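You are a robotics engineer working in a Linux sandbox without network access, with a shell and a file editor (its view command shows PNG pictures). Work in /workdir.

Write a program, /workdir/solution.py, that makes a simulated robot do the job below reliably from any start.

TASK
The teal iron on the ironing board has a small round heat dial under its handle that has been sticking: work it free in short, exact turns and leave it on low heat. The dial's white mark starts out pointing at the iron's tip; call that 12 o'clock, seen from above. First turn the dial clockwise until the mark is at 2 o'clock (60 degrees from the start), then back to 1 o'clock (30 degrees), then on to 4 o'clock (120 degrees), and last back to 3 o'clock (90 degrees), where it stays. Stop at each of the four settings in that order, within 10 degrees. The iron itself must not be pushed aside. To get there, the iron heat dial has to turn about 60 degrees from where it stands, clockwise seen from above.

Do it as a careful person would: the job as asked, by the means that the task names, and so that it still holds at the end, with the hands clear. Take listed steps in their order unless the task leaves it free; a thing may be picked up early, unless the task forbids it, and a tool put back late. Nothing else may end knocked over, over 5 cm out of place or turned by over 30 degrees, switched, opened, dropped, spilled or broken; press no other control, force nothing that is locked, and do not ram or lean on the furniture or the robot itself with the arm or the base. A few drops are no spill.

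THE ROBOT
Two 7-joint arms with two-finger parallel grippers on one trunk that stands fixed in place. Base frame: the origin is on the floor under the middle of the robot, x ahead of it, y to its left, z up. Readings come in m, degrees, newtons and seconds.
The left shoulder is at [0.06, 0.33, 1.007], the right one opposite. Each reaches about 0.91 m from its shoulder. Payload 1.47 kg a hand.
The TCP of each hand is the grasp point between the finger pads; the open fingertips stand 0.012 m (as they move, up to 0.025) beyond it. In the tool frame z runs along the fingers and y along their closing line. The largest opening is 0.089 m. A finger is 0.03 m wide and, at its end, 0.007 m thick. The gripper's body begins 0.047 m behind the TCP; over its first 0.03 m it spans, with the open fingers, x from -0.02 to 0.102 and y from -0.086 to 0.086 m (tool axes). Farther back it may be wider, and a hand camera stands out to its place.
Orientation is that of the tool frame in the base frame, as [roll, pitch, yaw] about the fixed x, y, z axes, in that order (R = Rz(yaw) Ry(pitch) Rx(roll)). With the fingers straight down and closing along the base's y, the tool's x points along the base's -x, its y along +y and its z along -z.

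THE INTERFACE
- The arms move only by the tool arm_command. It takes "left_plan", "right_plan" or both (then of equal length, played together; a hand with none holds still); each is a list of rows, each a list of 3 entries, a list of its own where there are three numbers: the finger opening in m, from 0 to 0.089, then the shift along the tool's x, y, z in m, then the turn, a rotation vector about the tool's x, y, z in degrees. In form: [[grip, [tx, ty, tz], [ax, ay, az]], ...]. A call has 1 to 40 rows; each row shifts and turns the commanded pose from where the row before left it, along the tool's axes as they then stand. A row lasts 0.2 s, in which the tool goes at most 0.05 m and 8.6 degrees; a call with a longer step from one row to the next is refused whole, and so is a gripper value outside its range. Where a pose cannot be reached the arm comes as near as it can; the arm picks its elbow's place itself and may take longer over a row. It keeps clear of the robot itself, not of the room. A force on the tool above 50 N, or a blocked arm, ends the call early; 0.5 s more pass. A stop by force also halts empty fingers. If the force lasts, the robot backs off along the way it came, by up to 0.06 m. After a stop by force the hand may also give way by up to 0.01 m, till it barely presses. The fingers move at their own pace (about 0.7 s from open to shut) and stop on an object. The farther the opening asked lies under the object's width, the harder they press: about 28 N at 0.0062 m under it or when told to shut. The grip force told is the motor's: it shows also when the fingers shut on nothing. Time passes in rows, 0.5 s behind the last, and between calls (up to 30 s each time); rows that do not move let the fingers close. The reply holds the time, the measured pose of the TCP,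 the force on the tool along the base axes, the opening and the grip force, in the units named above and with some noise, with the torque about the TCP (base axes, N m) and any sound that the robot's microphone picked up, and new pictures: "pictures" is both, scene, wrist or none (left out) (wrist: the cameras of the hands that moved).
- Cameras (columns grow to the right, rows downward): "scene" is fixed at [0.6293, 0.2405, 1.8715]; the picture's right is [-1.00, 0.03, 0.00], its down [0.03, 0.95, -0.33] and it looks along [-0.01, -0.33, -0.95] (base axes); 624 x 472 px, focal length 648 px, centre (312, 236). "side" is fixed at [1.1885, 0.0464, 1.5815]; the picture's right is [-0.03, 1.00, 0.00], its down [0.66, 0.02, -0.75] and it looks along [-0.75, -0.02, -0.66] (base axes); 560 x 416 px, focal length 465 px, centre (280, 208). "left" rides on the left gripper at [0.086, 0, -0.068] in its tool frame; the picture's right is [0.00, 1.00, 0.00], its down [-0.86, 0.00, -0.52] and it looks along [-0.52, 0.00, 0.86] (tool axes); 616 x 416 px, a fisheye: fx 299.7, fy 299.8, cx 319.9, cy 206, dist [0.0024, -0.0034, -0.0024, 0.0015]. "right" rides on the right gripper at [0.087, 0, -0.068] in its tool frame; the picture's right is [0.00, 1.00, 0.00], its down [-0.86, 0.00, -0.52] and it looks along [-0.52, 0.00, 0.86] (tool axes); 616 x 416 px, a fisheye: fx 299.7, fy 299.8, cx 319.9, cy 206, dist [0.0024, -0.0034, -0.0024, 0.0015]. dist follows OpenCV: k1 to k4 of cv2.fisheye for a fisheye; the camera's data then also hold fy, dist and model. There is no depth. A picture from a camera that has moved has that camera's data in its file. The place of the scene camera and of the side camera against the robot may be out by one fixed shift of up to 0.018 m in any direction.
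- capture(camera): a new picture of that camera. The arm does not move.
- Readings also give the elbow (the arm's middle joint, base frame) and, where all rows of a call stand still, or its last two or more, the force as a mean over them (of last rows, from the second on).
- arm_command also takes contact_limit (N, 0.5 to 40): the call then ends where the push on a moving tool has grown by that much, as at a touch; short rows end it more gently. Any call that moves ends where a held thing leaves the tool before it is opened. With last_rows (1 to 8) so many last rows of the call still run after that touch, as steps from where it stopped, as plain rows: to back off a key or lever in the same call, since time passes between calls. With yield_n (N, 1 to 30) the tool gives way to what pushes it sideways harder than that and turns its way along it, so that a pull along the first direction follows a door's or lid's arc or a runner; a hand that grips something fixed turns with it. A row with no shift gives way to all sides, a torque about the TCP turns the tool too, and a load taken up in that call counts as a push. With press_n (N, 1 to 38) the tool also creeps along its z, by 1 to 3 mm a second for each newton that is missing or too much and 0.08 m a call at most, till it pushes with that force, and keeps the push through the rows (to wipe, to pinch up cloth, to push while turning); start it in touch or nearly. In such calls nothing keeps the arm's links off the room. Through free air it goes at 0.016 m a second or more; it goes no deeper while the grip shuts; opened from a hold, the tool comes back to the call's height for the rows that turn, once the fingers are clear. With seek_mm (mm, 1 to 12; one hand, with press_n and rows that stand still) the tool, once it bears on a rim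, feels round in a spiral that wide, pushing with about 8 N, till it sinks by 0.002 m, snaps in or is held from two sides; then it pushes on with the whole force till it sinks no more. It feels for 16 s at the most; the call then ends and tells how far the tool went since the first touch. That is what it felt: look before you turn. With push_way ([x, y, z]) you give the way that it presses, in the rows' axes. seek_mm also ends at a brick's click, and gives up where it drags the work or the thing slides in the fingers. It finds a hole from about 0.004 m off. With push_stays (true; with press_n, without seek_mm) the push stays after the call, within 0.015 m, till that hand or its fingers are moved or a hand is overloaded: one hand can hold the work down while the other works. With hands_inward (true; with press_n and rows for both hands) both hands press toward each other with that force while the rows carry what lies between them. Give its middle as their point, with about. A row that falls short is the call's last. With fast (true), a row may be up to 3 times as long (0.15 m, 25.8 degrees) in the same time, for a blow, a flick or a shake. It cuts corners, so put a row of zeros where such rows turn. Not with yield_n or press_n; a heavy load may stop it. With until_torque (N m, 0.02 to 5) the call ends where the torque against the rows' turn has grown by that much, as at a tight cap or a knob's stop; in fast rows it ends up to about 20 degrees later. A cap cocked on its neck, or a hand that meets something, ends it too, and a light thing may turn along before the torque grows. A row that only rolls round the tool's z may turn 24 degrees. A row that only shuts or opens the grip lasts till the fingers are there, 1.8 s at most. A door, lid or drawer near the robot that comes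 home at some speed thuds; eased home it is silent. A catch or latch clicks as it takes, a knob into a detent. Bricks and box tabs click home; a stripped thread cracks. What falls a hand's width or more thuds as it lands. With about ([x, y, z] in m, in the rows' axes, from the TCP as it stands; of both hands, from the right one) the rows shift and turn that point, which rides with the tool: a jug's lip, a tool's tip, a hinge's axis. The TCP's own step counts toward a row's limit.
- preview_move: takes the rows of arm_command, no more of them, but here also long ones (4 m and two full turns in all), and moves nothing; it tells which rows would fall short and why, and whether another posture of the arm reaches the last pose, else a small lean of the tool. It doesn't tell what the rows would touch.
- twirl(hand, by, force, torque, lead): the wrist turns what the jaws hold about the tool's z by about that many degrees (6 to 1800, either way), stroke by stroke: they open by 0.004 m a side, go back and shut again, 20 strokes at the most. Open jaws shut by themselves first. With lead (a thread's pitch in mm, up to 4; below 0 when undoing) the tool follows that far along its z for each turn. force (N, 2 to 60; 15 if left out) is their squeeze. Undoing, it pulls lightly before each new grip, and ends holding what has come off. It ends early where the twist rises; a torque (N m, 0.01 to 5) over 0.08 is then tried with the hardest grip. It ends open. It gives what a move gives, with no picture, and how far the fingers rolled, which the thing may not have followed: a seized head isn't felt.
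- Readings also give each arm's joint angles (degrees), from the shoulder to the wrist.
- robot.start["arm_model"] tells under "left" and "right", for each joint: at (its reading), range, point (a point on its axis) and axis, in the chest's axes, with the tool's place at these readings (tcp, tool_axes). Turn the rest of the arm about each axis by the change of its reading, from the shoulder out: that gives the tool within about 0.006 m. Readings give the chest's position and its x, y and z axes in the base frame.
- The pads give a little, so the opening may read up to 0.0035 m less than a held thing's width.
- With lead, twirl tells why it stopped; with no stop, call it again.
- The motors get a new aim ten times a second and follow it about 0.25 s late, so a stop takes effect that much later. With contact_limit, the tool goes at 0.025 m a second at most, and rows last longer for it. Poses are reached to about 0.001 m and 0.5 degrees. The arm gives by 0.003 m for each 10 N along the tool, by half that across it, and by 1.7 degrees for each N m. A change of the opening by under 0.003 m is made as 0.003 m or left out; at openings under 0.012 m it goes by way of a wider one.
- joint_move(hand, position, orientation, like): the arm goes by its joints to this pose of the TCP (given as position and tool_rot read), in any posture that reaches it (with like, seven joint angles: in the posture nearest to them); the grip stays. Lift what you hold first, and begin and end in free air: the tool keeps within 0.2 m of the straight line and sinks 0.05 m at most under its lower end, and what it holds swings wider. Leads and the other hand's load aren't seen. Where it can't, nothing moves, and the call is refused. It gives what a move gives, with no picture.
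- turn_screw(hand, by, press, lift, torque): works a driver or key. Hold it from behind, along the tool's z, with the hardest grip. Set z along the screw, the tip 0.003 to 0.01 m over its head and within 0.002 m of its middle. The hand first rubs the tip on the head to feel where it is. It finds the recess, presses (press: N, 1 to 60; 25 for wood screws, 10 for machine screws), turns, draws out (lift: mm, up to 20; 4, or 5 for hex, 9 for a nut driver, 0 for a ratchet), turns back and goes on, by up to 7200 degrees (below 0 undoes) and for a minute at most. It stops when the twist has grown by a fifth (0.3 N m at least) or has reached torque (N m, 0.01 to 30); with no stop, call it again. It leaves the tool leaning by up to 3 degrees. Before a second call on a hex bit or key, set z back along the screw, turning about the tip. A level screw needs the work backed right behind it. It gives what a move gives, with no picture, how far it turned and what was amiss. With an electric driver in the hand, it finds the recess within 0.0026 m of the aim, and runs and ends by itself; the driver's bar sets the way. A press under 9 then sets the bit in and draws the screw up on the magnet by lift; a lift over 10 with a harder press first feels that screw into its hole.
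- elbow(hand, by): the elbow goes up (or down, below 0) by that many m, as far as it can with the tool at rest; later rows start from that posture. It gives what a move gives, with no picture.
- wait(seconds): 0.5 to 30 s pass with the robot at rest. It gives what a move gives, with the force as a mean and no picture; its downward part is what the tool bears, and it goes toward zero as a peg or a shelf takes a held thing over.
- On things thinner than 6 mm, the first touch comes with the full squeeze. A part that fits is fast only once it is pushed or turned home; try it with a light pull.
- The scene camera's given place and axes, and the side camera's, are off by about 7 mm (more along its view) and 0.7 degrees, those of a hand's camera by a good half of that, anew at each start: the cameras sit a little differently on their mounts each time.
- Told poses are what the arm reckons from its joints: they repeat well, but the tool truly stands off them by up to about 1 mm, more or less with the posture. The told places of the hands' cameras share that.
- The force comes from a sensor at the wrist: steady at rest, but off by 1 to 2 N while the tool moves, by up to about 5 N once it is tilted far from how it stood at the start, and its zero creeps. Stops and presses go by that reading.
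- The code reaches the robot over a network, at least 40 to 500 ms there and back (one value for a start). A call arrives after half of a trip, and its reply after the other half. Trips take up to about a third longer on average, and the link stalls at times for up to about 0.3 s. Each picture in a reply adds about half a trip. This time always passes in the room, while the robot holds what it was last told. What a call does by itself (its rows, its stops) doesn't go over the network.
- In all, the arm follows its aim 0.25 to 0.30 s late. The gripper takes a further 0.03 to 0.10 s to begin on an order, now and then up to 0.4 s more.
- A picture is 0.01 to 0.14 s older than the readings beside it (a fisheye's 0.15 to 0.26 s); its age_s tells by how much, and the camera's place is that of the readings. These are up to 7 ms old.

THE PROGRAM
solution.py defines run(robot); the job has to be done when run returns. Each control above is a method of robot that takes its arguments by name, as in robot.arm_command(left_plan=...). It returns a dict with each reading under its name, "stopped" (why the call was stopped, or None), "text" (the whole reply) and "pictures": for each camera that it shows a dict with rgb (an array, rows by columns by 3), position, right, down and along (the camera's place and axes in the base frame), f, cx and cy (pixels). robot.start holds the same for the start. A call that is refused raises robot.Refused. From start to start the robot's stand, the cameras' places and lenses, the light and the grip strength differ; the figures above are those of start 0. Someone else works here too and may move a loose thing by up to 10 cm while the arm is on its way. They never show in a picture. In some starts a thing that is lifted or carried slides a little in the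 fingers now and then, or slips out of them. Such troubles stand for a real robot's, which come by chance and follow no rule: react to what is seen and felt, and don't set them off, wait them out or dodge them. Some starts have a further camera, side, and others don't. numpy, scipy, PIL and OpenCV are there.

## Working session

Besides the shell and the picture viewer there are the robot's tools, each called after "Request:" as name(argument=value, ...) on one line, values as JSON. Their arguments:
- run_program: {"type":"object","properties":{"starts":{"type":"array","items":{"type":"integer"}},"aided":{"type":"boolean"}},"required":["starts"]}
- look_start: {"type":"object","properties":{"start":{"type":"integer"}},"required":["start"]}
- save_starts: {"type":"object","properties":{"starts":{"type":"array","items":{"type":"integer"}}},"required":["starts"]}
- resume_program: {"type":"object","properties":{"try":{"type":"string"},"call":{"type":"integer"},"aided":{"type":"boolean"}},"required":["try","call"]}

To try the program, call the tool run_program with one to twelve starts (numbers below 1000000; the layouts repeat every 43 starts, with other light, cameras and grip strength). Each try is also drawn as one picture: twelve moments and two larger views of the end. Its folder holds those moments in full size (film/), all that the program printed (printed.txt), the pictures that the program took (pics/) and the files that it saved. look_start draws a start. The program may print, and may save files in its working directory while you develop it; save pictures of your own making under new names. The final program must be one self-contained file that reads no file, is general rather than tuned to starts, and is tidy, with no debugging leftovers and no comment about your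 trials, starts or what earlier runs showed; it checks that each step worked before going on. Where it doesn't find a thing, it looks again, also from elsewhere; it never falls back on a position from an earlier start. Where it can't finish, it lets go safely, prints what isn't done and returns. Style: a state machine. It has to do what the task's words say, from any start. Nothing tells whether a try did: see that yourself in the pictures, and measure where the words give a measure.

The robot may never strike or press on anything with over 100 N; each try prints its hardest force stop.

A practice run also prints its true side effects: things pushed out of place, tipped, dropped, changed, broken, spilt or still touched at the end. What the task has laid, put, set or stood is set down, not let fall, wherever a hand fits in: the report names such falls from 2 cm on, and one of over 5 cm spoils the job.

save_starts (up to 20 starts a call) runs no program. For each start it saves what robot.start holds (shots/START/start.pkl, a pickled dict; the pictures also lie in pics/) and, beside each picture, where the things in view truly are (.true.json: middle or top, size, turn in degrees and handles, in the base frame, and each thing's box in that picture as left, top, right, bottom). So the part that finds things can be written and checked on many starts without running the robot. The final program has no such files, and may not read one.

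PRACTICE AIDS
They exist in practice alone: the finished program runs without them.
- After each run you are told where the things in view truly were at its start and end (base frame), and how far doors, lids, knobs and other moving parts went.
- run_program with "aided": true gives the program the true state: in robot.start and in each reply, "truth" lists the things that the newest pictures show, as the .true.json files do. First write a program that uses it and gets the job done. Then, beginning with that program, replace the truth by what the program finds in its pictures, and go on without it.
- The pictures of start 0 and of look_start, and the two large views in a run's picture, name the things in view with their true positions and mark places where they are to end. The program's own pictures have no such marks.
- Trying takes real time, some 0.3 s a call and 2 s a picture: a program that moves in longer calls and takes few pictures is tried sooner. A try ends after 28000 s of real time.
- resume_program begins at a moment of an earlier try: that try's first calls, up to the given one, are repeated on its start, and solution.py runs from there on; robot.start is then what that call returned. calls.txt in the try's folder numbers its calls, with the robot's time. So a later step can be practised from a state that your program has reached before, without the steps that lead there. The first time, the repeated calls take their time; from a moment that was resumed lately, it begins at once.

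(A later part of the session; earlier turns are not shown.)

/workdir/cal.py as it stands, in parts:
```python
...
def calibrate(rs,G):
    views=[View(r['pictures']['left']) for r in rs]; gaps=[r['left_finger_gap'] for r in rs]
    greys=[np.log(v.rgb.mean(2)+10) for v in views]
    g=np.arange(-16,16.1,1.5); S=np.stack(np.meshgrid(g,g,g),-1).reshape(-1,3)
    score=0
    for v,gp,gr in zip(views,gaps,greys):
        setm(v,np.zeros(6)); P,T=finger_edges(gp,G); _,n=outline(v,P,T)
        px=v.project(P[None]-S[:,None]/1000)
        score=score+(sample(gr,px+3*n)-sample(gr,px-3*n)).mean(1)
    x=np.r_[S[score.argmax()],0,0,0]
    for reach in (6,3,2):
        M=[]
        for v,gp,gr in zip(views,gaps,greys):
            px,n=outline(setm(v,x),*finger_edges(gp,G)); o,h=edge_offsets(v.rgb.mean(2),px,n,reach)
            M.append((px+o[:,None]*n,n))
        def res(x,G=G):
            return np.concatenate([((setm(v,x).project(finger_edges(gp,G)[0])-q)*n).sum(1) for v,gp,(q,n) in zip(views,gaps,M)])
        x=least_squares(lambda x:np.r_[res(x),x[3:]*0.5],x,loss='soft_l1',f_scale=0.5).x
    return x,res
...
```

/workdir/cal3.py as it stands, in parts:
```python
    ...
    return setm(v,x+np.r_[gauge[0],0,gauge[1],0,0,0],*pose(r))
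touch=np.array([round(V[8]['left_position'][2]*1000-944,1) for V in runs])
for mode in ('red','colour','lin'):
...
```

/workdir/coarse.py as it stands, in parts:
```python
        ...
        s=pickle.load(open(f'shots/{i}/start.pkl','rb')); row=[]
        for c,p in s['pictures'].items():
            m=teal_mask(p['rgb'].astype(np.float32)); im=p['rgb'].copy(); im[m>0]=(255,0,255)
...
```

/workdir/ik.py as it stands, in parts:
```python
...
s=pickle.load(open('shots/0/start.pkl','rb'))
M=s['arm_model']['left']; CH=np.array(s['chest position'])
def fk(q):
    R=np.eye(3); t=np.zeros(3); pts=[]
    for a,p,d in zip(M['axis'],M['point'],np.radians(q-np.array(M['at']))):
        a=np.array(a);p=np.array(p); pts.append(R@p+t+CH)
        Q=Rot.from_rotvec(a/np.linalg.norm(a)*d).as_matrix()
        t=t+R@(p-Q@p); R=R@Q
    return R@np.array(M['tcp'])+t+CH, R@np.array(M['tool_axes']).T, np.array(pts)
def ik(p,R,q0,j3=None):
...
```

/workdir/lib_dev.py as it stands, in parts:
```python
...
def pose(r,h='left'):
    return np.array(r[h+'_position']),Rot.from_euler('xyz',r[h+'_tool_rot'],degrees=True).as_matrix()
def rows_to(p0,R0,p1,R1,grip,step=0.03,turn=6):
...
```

View /workdir/pics/a.png

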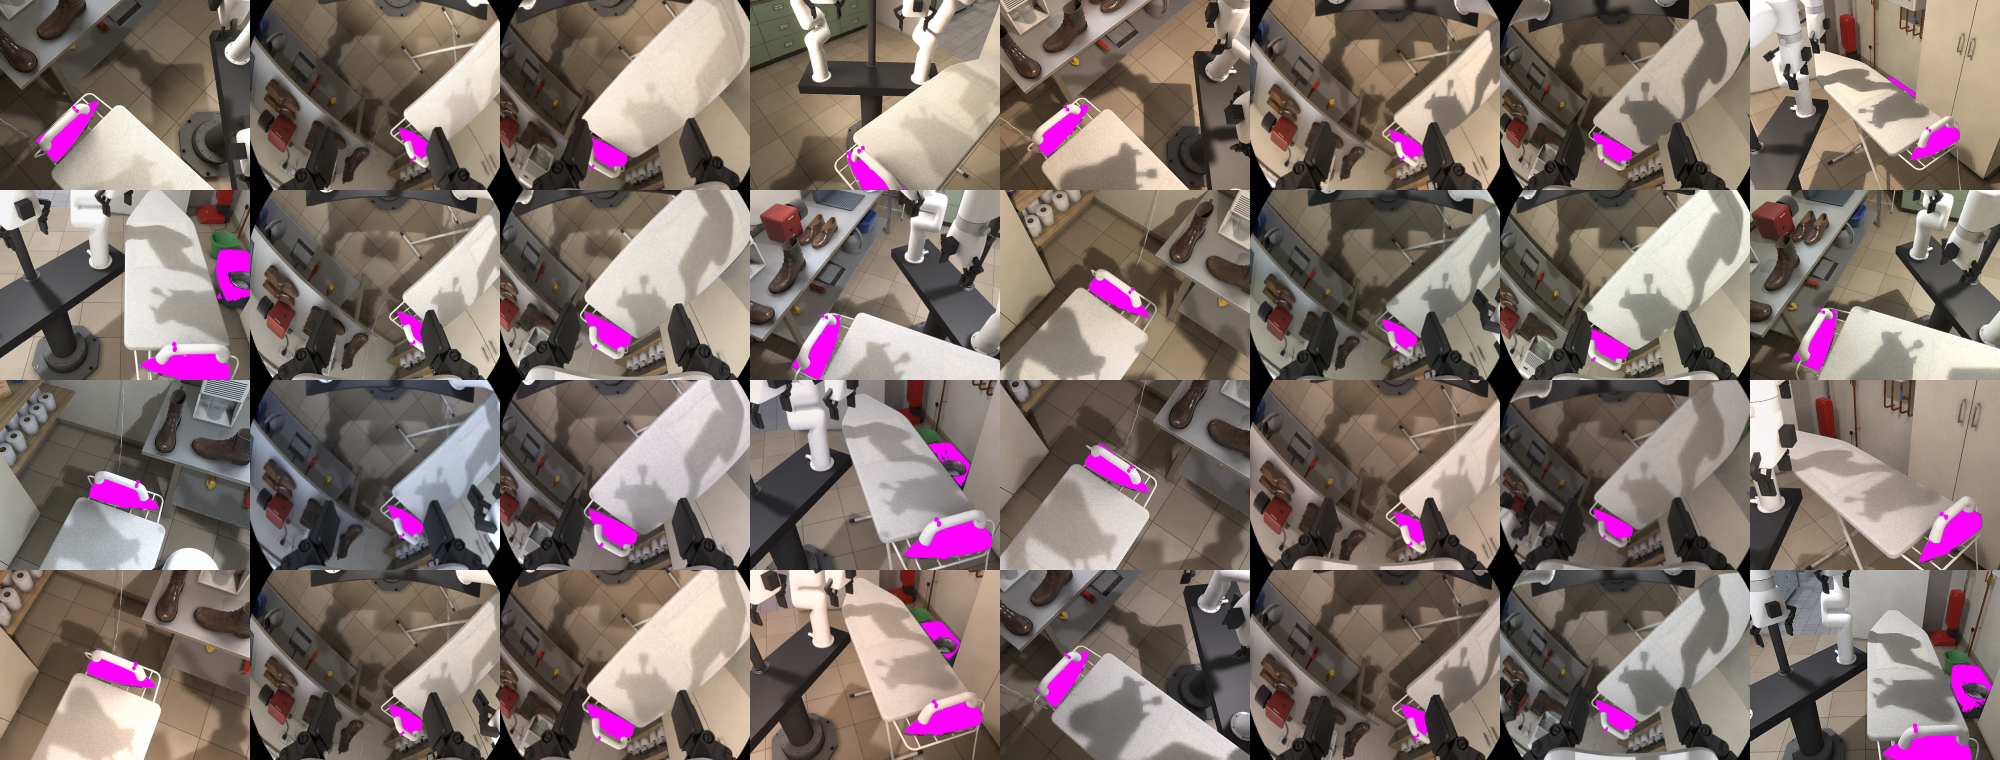

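```bash
cd /workdir; cat > solution.py <<'E'
"""Work the iron's heat dial through its four settings and leave it on the last.

The hand comes in level from the iron's side, pinches the dial under the handle
and swings about the dial's axis in short strokes. After each stroke it lets go
and reads the white mark with its camera. Lengths are in m, angles in degrees.
"""
import itertools
from dataclasses import dataclass

import cv2
import numpy as np
from scipy.optimize import least_squares, minimize
from scipy.spatial.transform import Rotation

# The job: clockwise from the iron's tip, seen from above.
SETTINGS = (60.0, 30.0, 120.0, 90.0)
TOLERANCE = 4.0
STOP_SECONDS = 2.0
REGRIP_ANGLES = (15.0, 45.0, 75.0, 105.0)  # between the hours, so never on a setting

# The iron's shape from the middle of the dial's top: toward the tip, aside, up.
BODY = np.array([(-0.125, 0.052, -0.075), (-0.06, 0.057, -0.075), (0.02, 0.052, -0.075),
                 (0.09, 0.033, -0.075), (0.155, 0.002, -0.075), (0.145, 0.002, -0.05),
                 (-0.12, 0.03, -0.008), (0.0, 0.027, -0.008), (0.06, 0.012, -0.01)])
HANDLE = np.array([(-0.105, 0, -0.005), (-0.103, 0, 0.025), (-0.07, 0, 0.05),
                   (0.0, 0, 0.047), (0.06, 0, 0.043), (0.085, 0, -0.015)])
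HANDLE_RADIUS = 0.015
DIAL_RADIUS = 0.0204
DIAL_TOP_RADIUS = 0.0195
DIAL_HEIGHT = 0.0062
MARK_RADII = np.linspace(0.009, 0.017, 9)

# How the hand works under the handle.
DIP = 2.0                   # of the fingers below the level
GRIP_DEPTH = 0.014          # of the dial's axis beyond the TCP
TOUCH_HEIGHT = 0.0082       # of the TCP over the dial's top as the fingers meet the body
CLEARANCE = 0.0022          # under the fingers: half their play between body and handle
SWING_LIMITS = (-24, 20)    # from square to the iron, before the hand nears a post
LONGEST_STROKE = 35.0
WIDE, LOOSE, TIGHT = 0.089, 0.05, 0.034
LOOKOUT = (0.25, 0.076, 30.0)  # a station: back from the dial, over its top, dip
STATIONS = ((0.15, 0.056, 20.0), (0.09, 0.0105, DIP), (0.055, 0.0105, DIP))

# The robot.
ELBOW_UP = [10.0, 10.0, -15.0, 120.0, 90.0, 45.0, -110.0]
JOINT_MARGIN = 6.0
HAND_LENGTH = 0.25
REACH = 0.91
# Straight stretches of a finger's outline in its hand's camera, from one end to
# the other, each as (tool x, outward from the pad, back from the fingertip).
FINGER_EDGES = (((0.0157, 0.0028, 0.0), (0.0157, 0.005, 0.0), 3),
                ((-0.011, -0.0001, -0.001), (0.011, -0.0001, -0.001), 12),
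                ((-0.0147, -0.0001, 0.033), (-0.0147, -0.0001, 0.006), 12),
                ((0.0157, 0.0068, 0.0015), (0.0157, 0.0068, 0.011), 6))
FINGER_OFFSET = np.array([0.0015, 0.0, -0.0015])

UP = np.array([0.0, 0.0, 1.0])


class Setback(Exception):
    """A step did not work."""


# ---------------------------------------------------------------- geometry

def unit(vectors):
    return vectors / np.linalg.norm(vectors, axis=-1, keepdims=True)


def wrap(angle):
    return (angle + 180.0) % 360.0 - 180.0


def direction(heading):
    """Level unit vectors for headings, counted anticlockwise from the base's x."""
    angle = np.radians(heading)
    return np.stack([np.cos(angle), np.sin(angle), np.zeros_like(angle)], axis=-1)


def heading_of(vector):
    return np.degrees(np.arctan2(vector[1], vector[0]))


def turn_matrix(turn):
    return Rotation.from_rotvec(turn, degrees=True).as_matrix()


def turn_vector(matrix):
    return Rotation.from_matrix(matrix).as_rotvec(degrees=True)


def cube(half, step):
    """A grid of shifts that fills a cube."""
    line = np.arange(-half, half + step / 2, step)
    return np.stack(np.meshgrid(line, line, line), axis=-1).reshape(-1, 3)


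@dataclass
class Pose:
    place: np.ndarray
    axes: np.ndarray

    @classmethod
    def facing(cls, point, heading, back, rise, dip):
        """The tool `back` short of a point and `rise` over it, with its camera on top."""
        ahead = direction(heading)
        sine, cosine = np.sin(np.radians(dip)), np.cos(np.radians(dip))
        x, z = sine * ahead + cosine * UP, cosine * ahead - sine * UP
        return cls(point - back * ahead + rise * UP, np.column_stack([x, np.cross(z, x), z]))

    def then(self, inner):
        return Pose(self.place + self.axes @ inner.place, self.axes @ inner.axes)

    def seen_from(self, outer):
        return Pose(outer.axes.T @ (self.place - outer.place), outer.axes.T @ self.axes)

    def toward(self, other, share):
        return Pose(self.place + share * (other.place - self.place),
                    self.axes @ turn_matrix(share * turn_vector(self.axes.T @ other.axes)))


@dataclass
class Iron:
    dial: np.ndarray  # the middle of the dial's top
    tip: float        # the heading of the tip

    def points(self, local):
        return self.dial + local @ turn_matrix(self.tip * UP).T


# ------------------------------------------------------------------ vision

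class View:
    """A picture with the pose of its camera."""

    def __init__(self, picture, pose=None):
        self.rgb = picture["rgb"].astype(np.float32)
        told = np.column_stack([picture[axis] for axis in ("right", "down", "along")])
        self.pose = pose or Pose(np.array(picture["position"]), told)
        self.focal = np.array([picture["f"], picture.get("fy", picture["f"])])
        self.middle = np.array([picture["cx"], picture["cy"]])
        self.fisheye = picture["dist"] if picture.get("model") == "fisheye" else None

    def _radius(self, angle):
        if self.fisheye is None:
            return np.tan(np.minimum(angle, 1.4))
        return angle * np.polyval([*self.fisheye[::-1], 1.0], np.minimum(angle, 1.5) ** 2)

    def project(self, points):
        local = (points - self.pose.place) @ self.pose.axes
        aside = np.linalg.norm(local[..., :2], axis=-1, keepdims=True) + 1e-12
        radius = self._radius(np.arctan2(aside, local[..., 2:]))
        return self.middle + self.focal * local[..., :2] / aside * radius

    def ray(self, pixel):
        flat = (pixel - self.middle) / self.focal
        radius = np.linalg.norm(flat) + 1e-12
        angles = np.linspace(0.0, 1.4, 400)
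        angle = np.interp(radius, self._radius(angles), angles)
        return self.pose.axes @ np.append(flat / radius * np.sin(angle), np.cos(angle))

    def outline(self, points, tangents):
        """The pixels of an outline, and its normals, to the left of the tangents."""
        pixels = self.project(points)
        along = unit(self.project(points + 1e-4 * tangents) - pixels)
        return pixels, along[..., ::-1] * [1, -1]


def sample(image, pixels):
    return cv2.remap(image, pixels.astype(np.float32), None, cv2.INTER_LINEAR,
                     borderMode=cv2.BORDER_REPLICATE)


def best_shift(view, image, points, tangents, shifts, span):
    """The shift of an outline that leaves the image brightest outside against inside."""
    normals = view.outline(points, tangents)[1] * span
    pixels = view.project(points + shifts[:, None])
    contrast = sample(image, pixels + normals) - sample(image, pixels - normals)
    return shifts[contrast.mean(axis=1).argmax()]


def find_edges(image, pixels, normals, reach):
    """Where the image rises most steeply along each normal, and by how much."""
    steps = np.arange(-reach - 2, reach + 2.01, 0.25)
    lines = pixels[:, None] + steps[:, None] * normals[:, None]
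    beside = normals[:, None, ::-1] * [1, -1]
    profiles = np.mean([sample(image, lines + k * beside) for k in (-1, 0, 1)], axis=0)
    rise = profiles[:, 8:] - profiles[:, :-8]
    around = rise[:, 4:-4].argmax(axis=1)[:, None] + np.arange(9)
    peaks = np.take_along_axis(rise, around, axis=1)
    weights = np.maximum(peaks - 0.6 * peaks[:, 4:5], 0) + 1e-9
    offsets = (steps[4:-4][around] * weights).sum(axis=1) / weights.sum(axis=1)
    return pixels + offsets[:, None] * normals, peaks[:, 4]


def fit_outlines(images, outlines, stiffness):
    """Fit the unknowns of `outlines(unknowns)`, one outline an image, to their edges.

    The unknowns start at zero, and `stiffness` draws each of them back there.
    Returns them with the share of the outlines that then lies on a clear edge.
    """
    unknowns = np.zeros(len(stiffness))
    for reach in (5, 3, 2):
        lines = outlines(unknowns)
        found = [find_edges(image, *line, reach) for image, line in zip(images, lines)]
        edges, rises = map(np.concatenate, zip(*found))
        normals = np.concatenate([line[1] for line in lines])
        weights = np.clip(rises / 20.0, 0.0, 1.0)

        def misses(trial):
            pixels = np.concatenate([line[0] for line in outlines(trial)])
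            return ((pixels - edges) * normals).sum(axis=1)

        unknowns = least_squares(lambda trial: np.append(misses(trial) * weights, trial * stiffness),
                                 unknowns, loss="soft_l1", f_scale=0.3).x
    return unknowns, np.mean((np.abs(misses(unknowns)) < 1.2) & (rises > 5.0))


def finger_outline(gap):
    """Points and tangents on both fingers in the tool frame; the tips move on an arc."""
    tip = np.sqrt(0.055 ** 2 - (gap / 2 - 0.009) ** 2) - 0.03
    points, tangents = [], []
    for side, (first, last, count) in itertools.product((1, -1), FINGER_EDGES):
        edge = np.linspace(first, last, count) * [1, side, -1]
        points.append(edge + [0, side * gap / 2, tip] + FINGER_OFFSET)
        tangents.append(np.tile(side * unit(edge[-1] - edge[0]), (count, 1)))
    return np.concatenate(points), np.concatenate(tangents)


def calibrate_mount(views, gaps):
    """The camera's true pose in the tool frame, from views of the fingers in that frame."""
    greys = [view.rgb.mean(axis=2) for view in views]
    fingers = [finger_outline(gap) for gap in gaps]
    told = views[0].pose
    shift = best_shift(views[0], np.log(greys[0] + 10), *fingers[0], cube(0.0195, 0.0015), 3.0)

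    def mount(change):
        return Pose(told.place - shift + change[:3] / 1000, turn_matrix(change[3:]) @ told.axes)

    def outlines(change):
        for view in views:
            view.pose = mount(change)
        return [view.outline(*finger) for view, finger in zip(views, fingers)]

    change, support = fit_outlines(greys, outlines, np.array([0, 0, 0, 0.5, 0.5, 0.5]))
    if support < 0.8:
        raise Setback("the fingers' outline is unclear in the hand's camera")
    return mount(change)


def teal_mask(rgb):
    smooth = cv2.GaussianBlur(rgb, (0, 0), 1.0)
    level = smooth.mean(axis=2)
    pale = ((level > np.percentile(level, 80)) & (smooth.max(axis=2) < 250)
            & (smooth[..., 0] > 0.8 * smooth[..., 1]))
    white = np.median(smooth[pale], axis=0) if pale.any() else np.ones(3)
    red, green, blue = np.moveaxis(smooth * white.mean() / white, 2, 0)
    tint = green - red
    return ((tint > 0.13 * green + 4) & (np.abs(blue - green) < 0.55 * tint)).astype(np.uint8)


def overlap(view, mask, iron):
    """How well the iron's body, less its handle, covers the teal around it: 0 to 1."""
    body = view.project(iron.points(np.concatenate([BODY, BODY * [1, -1, 1]])))
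    pad = 0.3 * np.ptp(body, axis=0).max()
    size = mask.shape[::-1]
    low = np.clip(body.min(axis=0) - pad, 0, size).astype(int)
    high = np.clip(body.max(axis=0) + pad, 0, size).astype(int)
    teal = mask[low[1]:high[1], low[0]:high[0]]
    if not teal.any():
        return 0.0
    drawn = np.zeros_like(teal)
    cv2.fillConvexPoly(drawn, cv2.convexHull(np.int32((body - low) * 16)), 1, shift=4)
    handle = iron.points(HANDLE)
    width = 2 * HANDLE_RADIUS * view.focal[0] / np.linalg.norm(handle[3] - view.pose.place)
    cv2.polylines(drawn, [np.int32((view.project(handle) - low) * 16)], False, 0,
                  int(np.clip(width, 1, 200)), shift=4)
    return np.count_nonzero(drawn & teal) / np.count_nonzero(drawn | teal)


def teal_spots(views, masks):
    """Places for a teal thing: by a patch's size, and where the rays of two patches meet."""
    rays, spots = [], []
    for view, mask in zip(views, masks):
        _, _, stats, middles = cv2.connectedComponentsWithStats(mask)
        areas = stats[1:, cv2.CC_STAT_AREA]
        for index in np.argsort(-areas)[:3]:
            if areas[index] > 80:
                ray = view.ray(middles[index + 1])
                rays.append((view.pose.place, ray))
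                spots.append(view.pose.place + ray * view.focal[0] * np.sqrt(0.016 / areas[index]))
    for (eye, ray), (other_eye, other_ray) in itertools.combinations(rays, 2):
        depths = np.linalg.lstsq(np.column_stack([ray, -other_ray]), other_eye - eye, rcond=None)[0]
        ends = eye + depths[0] * ray, other_eye + depths[1] * other_ray
        if depths.min() > 0.1 and np.linalg.norm(ends[0] - ends[1]) < 0.06:
            spots.append(np.mean(ends, axis=0))
    return spots


def locate_iron(views, least_overlap):
    """The iron's pose to about a centimetre; None unless two views, or the only one, agree."""
    masks = [teal_mask(view.rgb) for view in views]

    def overlaps(iron):
        return [overlap(view, mask, iron) for view, mask in zip(views, masks)]

    def polish(rough):
        def changed(change):
            return Iron(rough.dial + 0.015 * change[:3], rough.tip + 10 * change[3])

        options = {"initial_simplex": np.vstack([np.zeros(4), np.eye(4)]), "xatol": 0.02, "fatol": 1e-3}
        return changed(minimize(lambda change: -sum(overlaps(changed(change))), np.zeros(4),
                                method="Nelder-Mead", options=options).x)

    spots = teal_spots(views, masks)
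    if not spots:
        return None
    rough = [max((Iron(spot + 0.035 * UP, tip) for spot in spots), key=lambda iron: sum(overlaps(iron)))
             for tip in np.arange(0.0, 360.0, 30.0)]
    rough.sort(key=lambda iron: -sum(overlaps(iron)))
    best = polish(max(map(polish, rough[:5]), key=lambda iron: sum(overlaps(iron))))
    return best if min(sorted(overlaps(best))[-2:]) > least_overlap else None


def dial_outline(dial, eye):
    """Points and tangents on the near half of the dial's foot and the far half of its top."""
    facing = heading_of(eye - dial)
    near = direction(facing + np.linspace(-75, 75, 26))
    far = direction(facing + np.linspace(100, 260, 26))
    points = np.concatenate([DIAL_RADIUS * near - DIAL_HEIGHT * UP, DIAL_TOP_RADIUS * far])
    return dial + points, np.cross(np.concatenate([near, far]), UP)


def locate_dial(view, expected, search=0.0, height_known=False):
    """The middle of the dial's top near where it is expected: it is the least red thing there."""
    red = np.ascontiguousarray(view.rgb[..., 0])
    if search:
        shifts = cube(search, search / 12)
        paleness = np.minimum(red / (view.rgb[..., 1] + 5), 0.75)
        expected = expected + best_shift(view, paleness, *dial_outline(expected, view.pose.place), shifts, 2.5)
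    change, support = fit_outlines(
        [red], lambda shift: [view.outline(*dial_outline(expected + shift / 1000, view.pose.place))],
        np.array([0, 0, 100.0 if height_known else 0]))
    if support < 0.6:
        raise Setback("the dial is not to be seen where it should be")
    return expected + change / 1000


def mark_heading(view, dial):
    """The heading in which the dial's white mark points."""
    headings = np.arange(0.0, 360.0, 1.0)
    spokes = dial + MARK_RADII[:, None] * direction(headings)[:, None]
    red, green, _ = np.moveaxis(sample(view.rgb, view.project(spokes)), 2, 0)
    whiteness = (red / (green + 5)).mean(axis=1)
    around = whiteness.argmax() + np.arange(-20, 21)
    peak = whiteness[around % 360]
    floor = np.median(whiteness)
    if peak.max() - floor < 0.2:
        raise Setback("the dial's mark is not to be seen")
    return np.average(around, weights=np.maximum(peak - (peak.max() + floor) / 2, 0))


# --------------------------------------------------------------------- arm

class Arm:
    """One arm: its last readings, the pose that it is told to hold, and its camera."""

    def __init__(self, robot, side):
        self.robot, self.side = robot, side
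        self.reply = robot.start
        self.aim = self.pose
        self.grip = WIDE
        self.mount = None
        self.model = robot.start["arm_model"][side]
        self.chest = Pose(np.array(robot.start["chest position"]), np.array(robot.start["chest axes"]).T)
        self.shoulder = self.chest.place + self.chest.axes @ self.model["point"][1]

    def reading(self, name):
        return self.reply[f"{self.side}_{name}"]

    @property
    def pose(self):
        turn = Rotation.from_euler("xyz", self.reading("tool_rot"), degrees=True)
        return Pose(np.array(self.reading("position")), turn.as_matrix())

    def follow(self, poses, grip=None, **limits):
        """Go through the poses, one a row, and settle. False if a limit ended the move."""
        self.grip = grip or self.grip
        rows = []
        for pose in [*poses, poses[-1], poses[-1]]:
            step = pose.seen_from(self.aim)
            rows.append([self.grip, step.place.tolist(), turn_vector(step.axes).tolist()])
            self.aim = pose
        self.reply = self.robot.arm_command(**{f"{self.side}_plan": rows}, **limits)
        if self.reply["stopped"]:
            self.aim = self.pose
            return False
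        if np.linalg.norm(self.pose.place - self.aim.place) > 0.006:
            raise Setback("the arm fell short of its pose")
        self.aim = self.aim.toward(self.pose, 0.3)
        return True

    def line(self, goal, step=0.025):
        whole = goal.seen_from(self.aim)
        count = int(max(np.linalg.norm(whole.place) / step, np.linalg.norm(turn_vector(whole.axes)) / 5)) + 1
        return [self.aim.toward(goal, share) for share in np.linspace(0, 1, count + 1)[1:]]

    def go(self, goal, grip=None, **limits):
        if not self.follow(self.line(goal), grip, **limits):
            raise Setback(f"the hand met something: {self.reply['stopped']}")

    def travel(self, goal):
        """Go by the joints, into a posture with the elbow and wrist above the hand."""
        angles = Rotation.from_matrix(goal.axes).as_euler("xyz", degrees=True)
        self.reply = self.robot.joint_move(hand=self.side, position=goal.place.tolist(),
                                           orientation=angles.tolist(), like=ELBOW_UP)
        self.aim = self.pose
        if self.reply["stopped"] or np.linalg.norm(self.aim.place - goal.place) > 0.01:
            raise Setback("the arm did not get to its lookout")

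    def set_grip(self, grip):
        self.go(self.aim, grip)

    def picture(self):
        return self.robot.capture(camera=self.side)["pictures"][self.side]

    def look(self):
        return View(self.picture(), self.pose.then(self.mount))

    def _tool_at(self, joints):
        tool = Pose(np.array(self.model["tcp"]), np.array(self.model["tool_axes"]).T)
        links = zip(self.model["axis"], self.model["point"], joints - self.model["at"])
        for axis, point, angle in reversed(list(links)):
            turn = turn_matrix(angle * np.array(axis))
            tool = Pose(point - turn @ point, turn).then(tool)
        return self.chest.then(tool)

    def reachable(self, poses):
        """How many of the poses, in turn, the arm reaches without changing its posture."""
        joints = np.array(self.reading("joint angles"))
        low, high = np.array(self.model["range"]).T
        for count, pose in enumerate(poses):
            def misses(trial):
                miss = self._tool_at(trial).seen_from(pose)
                return np.concatenate([1000 * miss.place, 4 * turn_vector(miss.axes), 0.01 * (trial - joints)])

            fit = least_squares(misses, joints, max_nfev=20)
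            joints = fit.x
            if np.abs(fit.fun[:6]).max() > 0.5 or np.minimum(joints - low, high - joints).min() < JOINT_MARGIN:
                return count
        return len(poses)


# ----------------------------------------------------------- state machine

class DialJob:
    """Each state is a method that does one step, checks it and returns the next state."""

    MOST_SETBACKS = 6
    MOST_STROKES = 24

    def __init__(self, robot):
        self.robot = robot
        self.arms = [Arm(robot, side) for side in ("left", "right")]
        self.arm = None             # the one that does the work
        self.iron = None
        self.heading = None         # of the fingers
        self.headings = None        # the least and greatest that the hand can swing to
        self.height = None          # of the TCP over the dial's top
        self.near_iron = False      # the hand is between the lookout and the dial
        self.inside = False         # the fingers are under the handle
        self.twelve = None          # the mark's heading at 12 o'clock, from the tip's
        self.home = None            # the dial's place at the first grip
        self.angle = 0.0            # of the dial, as last read
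        self.goal = None            # of the stroke under way
        self.settings = list(SETTINGS)
        self.setbacks = self.strokes = 0

    def run(self):
        state = self.find_iron
        while state:
            try:
                state = state()
            except (Setback, self.robot.Refused) as setback:
                print(f"{state.__name__}: {setback}")
                self.setbacks += 1
                state = self.after_setback(state)

    def after_setback(self, state):
        if state == self.give_up:
            return None
        return self.recover if self.setbacks < self.MOST_SETBACKS else self.give_up

    # Finding the iron and getting to it

    def find_iron(self):
        cameras = list(self.robot.start["pictures"])
        pictures = self.robot.start["pictures"].values()
        if self.setbacks:
            pictures = [self.robot.capture(camera=name)["pictures"][name] for name in cameras]
        self.iron = locate_iron([View(picture) for picture in pictures], 0.5)
        return self.go_to_lookout if self.iron else self.look_around

    def look_around(self):
        """Raise the hands' cameras and turn them to either side."""
        for yaw in (0.0, 35.0, -35.0):
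            views = [View(self.robot.capture(camera="scene")["pictures"]["scene"])]
            for arm in self.arms:
                rest = arm.aim
                turn = turn_matrix(yaw * UP) @ turn_matrix([0.0, -20.0, 0.0])
                arm.go(Pose(rest.place + 0.04 * UP, turn @ rest.axes))
                views.append(View(arm.picture()))
                arm.go(rest)
            self.iron = locate_iron(views, 0.45)
            if self.iron:
                return self.go_to_lookout
        raise Setback("the iron is not to be seen")

    def go_to_lookout(self):
        """Take the hand and the iron's side that leave the wrist nearest to its shoulder."""
        def stretch(choice):
            arm, heading = choice
            return np.linalg.norm(self.iron.dial - HAND_LENGTH * direction(heading) - arm.shoulder)

        arms = [self.arm] if self.arm else self.arms
        arm, self.heading = min(itertools.product(arms, (self.iron.tip + 90, self.iron.tip - 90)), key=stretch)
        if np.linalg.norm(self.iron.dial - arm.shoulder) > REACH + 0.03:
            raise Setback("the iron is out of reach")
        back, rise, dip = LOOKOUT
        arm.travel(self.station(back, rise + 0.05, dip))
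        self.arm = arm
        arm.go(self.station(*LOOKOUT), contact_limit=None)
        return self.sight_dial if arm.mount else self.calibrate

    def calibrate(self):
        """Find how the camera sits on the hand, from the fingers against the board."""
        views, gaps = [], []
        for grip in (WIDE, LOOSE):
            self.arm.set_grip(grip)
            picture = self.arm.picture()
            views.append(View(picture, View(picture).pose.seen_from(self.arm.pose)))
            gaps.append(self.arm.reading("finger_gap"))
        self.arm.mount = calibrate_mount(views, gaps)
        return self.sight_dial
E
python3 - <<'E'
import sys,pickle,json,time; sys.path.insert(0,'/workdir')
import os; os.chdir('/workdir')
from solution import *
np.set_printoptions(suppress=True,precision=1,linewidth=200)
for i in range(31):
    s=pickle.load(open(f'shots/{i}/start.pkl','rb'))
    c=[t for t in json.load(open(f'shots/{i}/pics/000_scene.true.json'))['things'] if 'dial' in t['name']][0]['centre']
    out=[]
    for cams in (['scene','left','right','side'],['scene','left','right']):
        t=time.time(); vs=[View(s['pictures'][k]) for k in cams]; ir=locate_iron(vs,0.5)
        out+=[None] if ir is None else [(ir.dial-c-[0,0,.005])*1000,round(wrap(ir.tip+135),1),np.array([overlap(v,teal_mask(v.rgb),ir) for v in vs])*100,round(time.time()-t,1)]
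    print(i,*out)
E
```

```text
0 [17.5  0.4 -7.3] 0.4 [66.6 73.3 71.1 76.9] 1.1 [ 41.8  11.3 -21.2] -1.7 [61.1 81.1 79.9] 0.7
1 [ 7.5 -0.1 -2.2] -1.0 [83.2 82.4 61.3 78.1] 1.2 [ 6.   1.6 -1.4] -0.4 [85.5 82.3 60.6] 0.8
2 [10.9 -1.4 -2.1] -0.5 [58.6 88.1 83.  86.7] 1.1 [ 23.3  -7.4 -13.8] 1.8 [71.5 90.  71.9] 0.8
3 [-5.  -0.  15.9] -0.9 [77.  86.1 81.8 81.3] 1.1 [ 8.2 -1.3  1.9] -0.7 [80.6 85.6 86.6] 0.8
4 [ 13.3 -21.  -25.3] -0.8 [85.2 74.9 47.8 74.3] 1.0 [ 31.5 -10.  -38.4] -1.1 [74.2 87.1 51.4] 0.7
5 [2.1 0.3 0.9] -1.7 [49.4 85.9 86.5 86.2] 1.1 [ 21.   -6.4 -14.3] -0.2 [69.6 88.5 69.8] 0.8
6 [3.1 0.3 2.3] -0.0 [79.7 83.8 85.8 84.3] 1.2 [-0.6  1.1  9. ] -0.4 [80.1 85.5 85.8] 0.9
7 [10.  -1.3 -9.1] -0.7 [82.1 87.9 50.1 90. ] 1.4 [ 7.6 -0.7 -5.5] -0.2 [83.  89.7 48.6] 0.9
8 [ 8.4 -6.1 -4.9] -0.9 [84.8 88.2 81.1 88.6] 1.0 [13.6 -4.4 -8.6] -0.8 [86.1 87.5 82.4] 0.7
9 [24.7  2.1 -7.9] 0.4 [79.7 81.9 87.3 57.5] 1.1 [24.8  4.3 -8.2] 0.5 [81.4 81.7 85.8] 0.7
10 [ -3.7 -16.5   3.5] -0.6 [85.4 75.7 42.5 90.2] 1.1 [ 16.4  -8.2 -16. ] -0.6 [77.1 88.2 46.8] 0.7
11 [3.6 5.4 5. ] 0.3 [63.7 85.2 66.7 80.5] 1.1 [ 25.2  -9.1 -22. ] -0.1 [86.1 86.8 66.3] 0.8
12 [ 4.6 -1.4 -2.9] 0.2 [71.4 85.8 75.4 81.5] 1.1 [-3.7 -5.6  2.1] -0.5 [76.3 87.5 73.4] 0.7
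13 [8.6 6.2 2.9] 0.2 [80.6 85.2 45.9 85.7] 1.1 [ 25.6   2.8 -19.2] -0.2 [86.9 88.1 48.3] 0.7
14 [ 8.4  7.2 -6.9] -0.3 [82.9 88.1 86.3 87.9] 1.1 [ 4.8  5.2 -4.2] 0.3 [85.1 89.4 84.6] 0.7
15 [1.8 1.7 9. ] -2.1 [63.3 81.3 68.7 70.5] 1.1 [19.2  5.3 -9.3] -0.3 [74.  81.9 73.3] 0.8
16 [5.  3.3 5.7] -1.1 [74.  87.5 29.9 85.9] 1.0 [9.5 5.7 3.8] -0.6 [77.9 87.3 28.2] 0.7
17 [-5.9 -2.1  7.4] -1.0 [78.1 82.6 81.9 83.4] 1.1 [ 6.5 -1.7 -6. ] 0.1 [81.9 88.3 83.4] 0.8
18 [-4.8 -6.1  1.6] -0.9 [79.5 85.  59.9 88.2] 1.7 [-0.2 -1.7  2.9] -0.8 [76.2 87.9 62.8] 0.9
19 [-0.   2.1 14.3] -2.1 [77.6 82.5 70.2 85.6] 1.1 [13.2 -1.2 -5.2] -0.4 [82.7 89.3 70.6] 0.7
20 [-8.4  7.3 11.7] -0.8 [81.2 83.8 74.4 86.2] 1.1 [ 3.4  3.2 -3.3] -0.3 [80.6 85.3 84.1] 0.7
21 [7.7 8.5 3.9] -0.9 [69.5 87.1 82.2 88.7] 1.1 [ 28.2   8.  -12.3] 0.0 [87.  86.2 75.6] 0.8
22 [-0.6 -2.5  1.3] -1.4 [79.7 82.9 76.9 83.8] 1.2 [ 15.   -2.2 -17.2] -0.1 [82.3 88.6 79.3] 0.8
23 [9.7 0.4 2.5] -1.5 [71.3 84.  77.7 77. ] 1.2 [ 31.   -1.1 -20.1] -0.0 [85.  89.3 78.1] 0.8
24 [ 6.1  9.  -3.7] -1.1 [81.6 80.  57.2 85.5] 1.2 [10.3  8.9 -6.4] -1.4 [82.3 79.8 57.8] 0.8
25 [15.1 -3.9 -8.2] -3.3 [67.6 81.3 27.4 53.3] 1.0 [ 41.8 -11.6 -41.2] 0.6 [87.  86.  21.3] 0.7
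26 [-1.1 -0.6 -0. ] -0.5 [68.6 86.  73.  80.5] 1.1 [14.8 -0.6 -8.5] 0.9 [85.3 89.4 60.2] 0.7
27 [6.8 9.9 3.7] 0.6 [81.3 86.4 64.1 74.7] 1.0 [14.3  5.9 -7. ] 0.4 [80.6 89.  71.9] 0.7
28 [-6.4  3.5 11.4] 1.1 [77.2 86.2 40.5 79.7] 1.1 [-6.  -1.1  5.3] 1.3 [74.8 86.2 45.5] 0.8
29 [-2.5  9.8 12.8] 1.0 [78.3 76.8 22.6 84.7] 1.0 [-3.4  4.3  8.5] 2.2 [74.6 80.5 25.5] 0.8
30 [-6.2  3.3  0.1] 0.1 [67.5 87.1 79.5 88. ] 1.5 [-4.1  2.4 -2.8] -0.3 [65.5 87.8 81.1] 0.9
```

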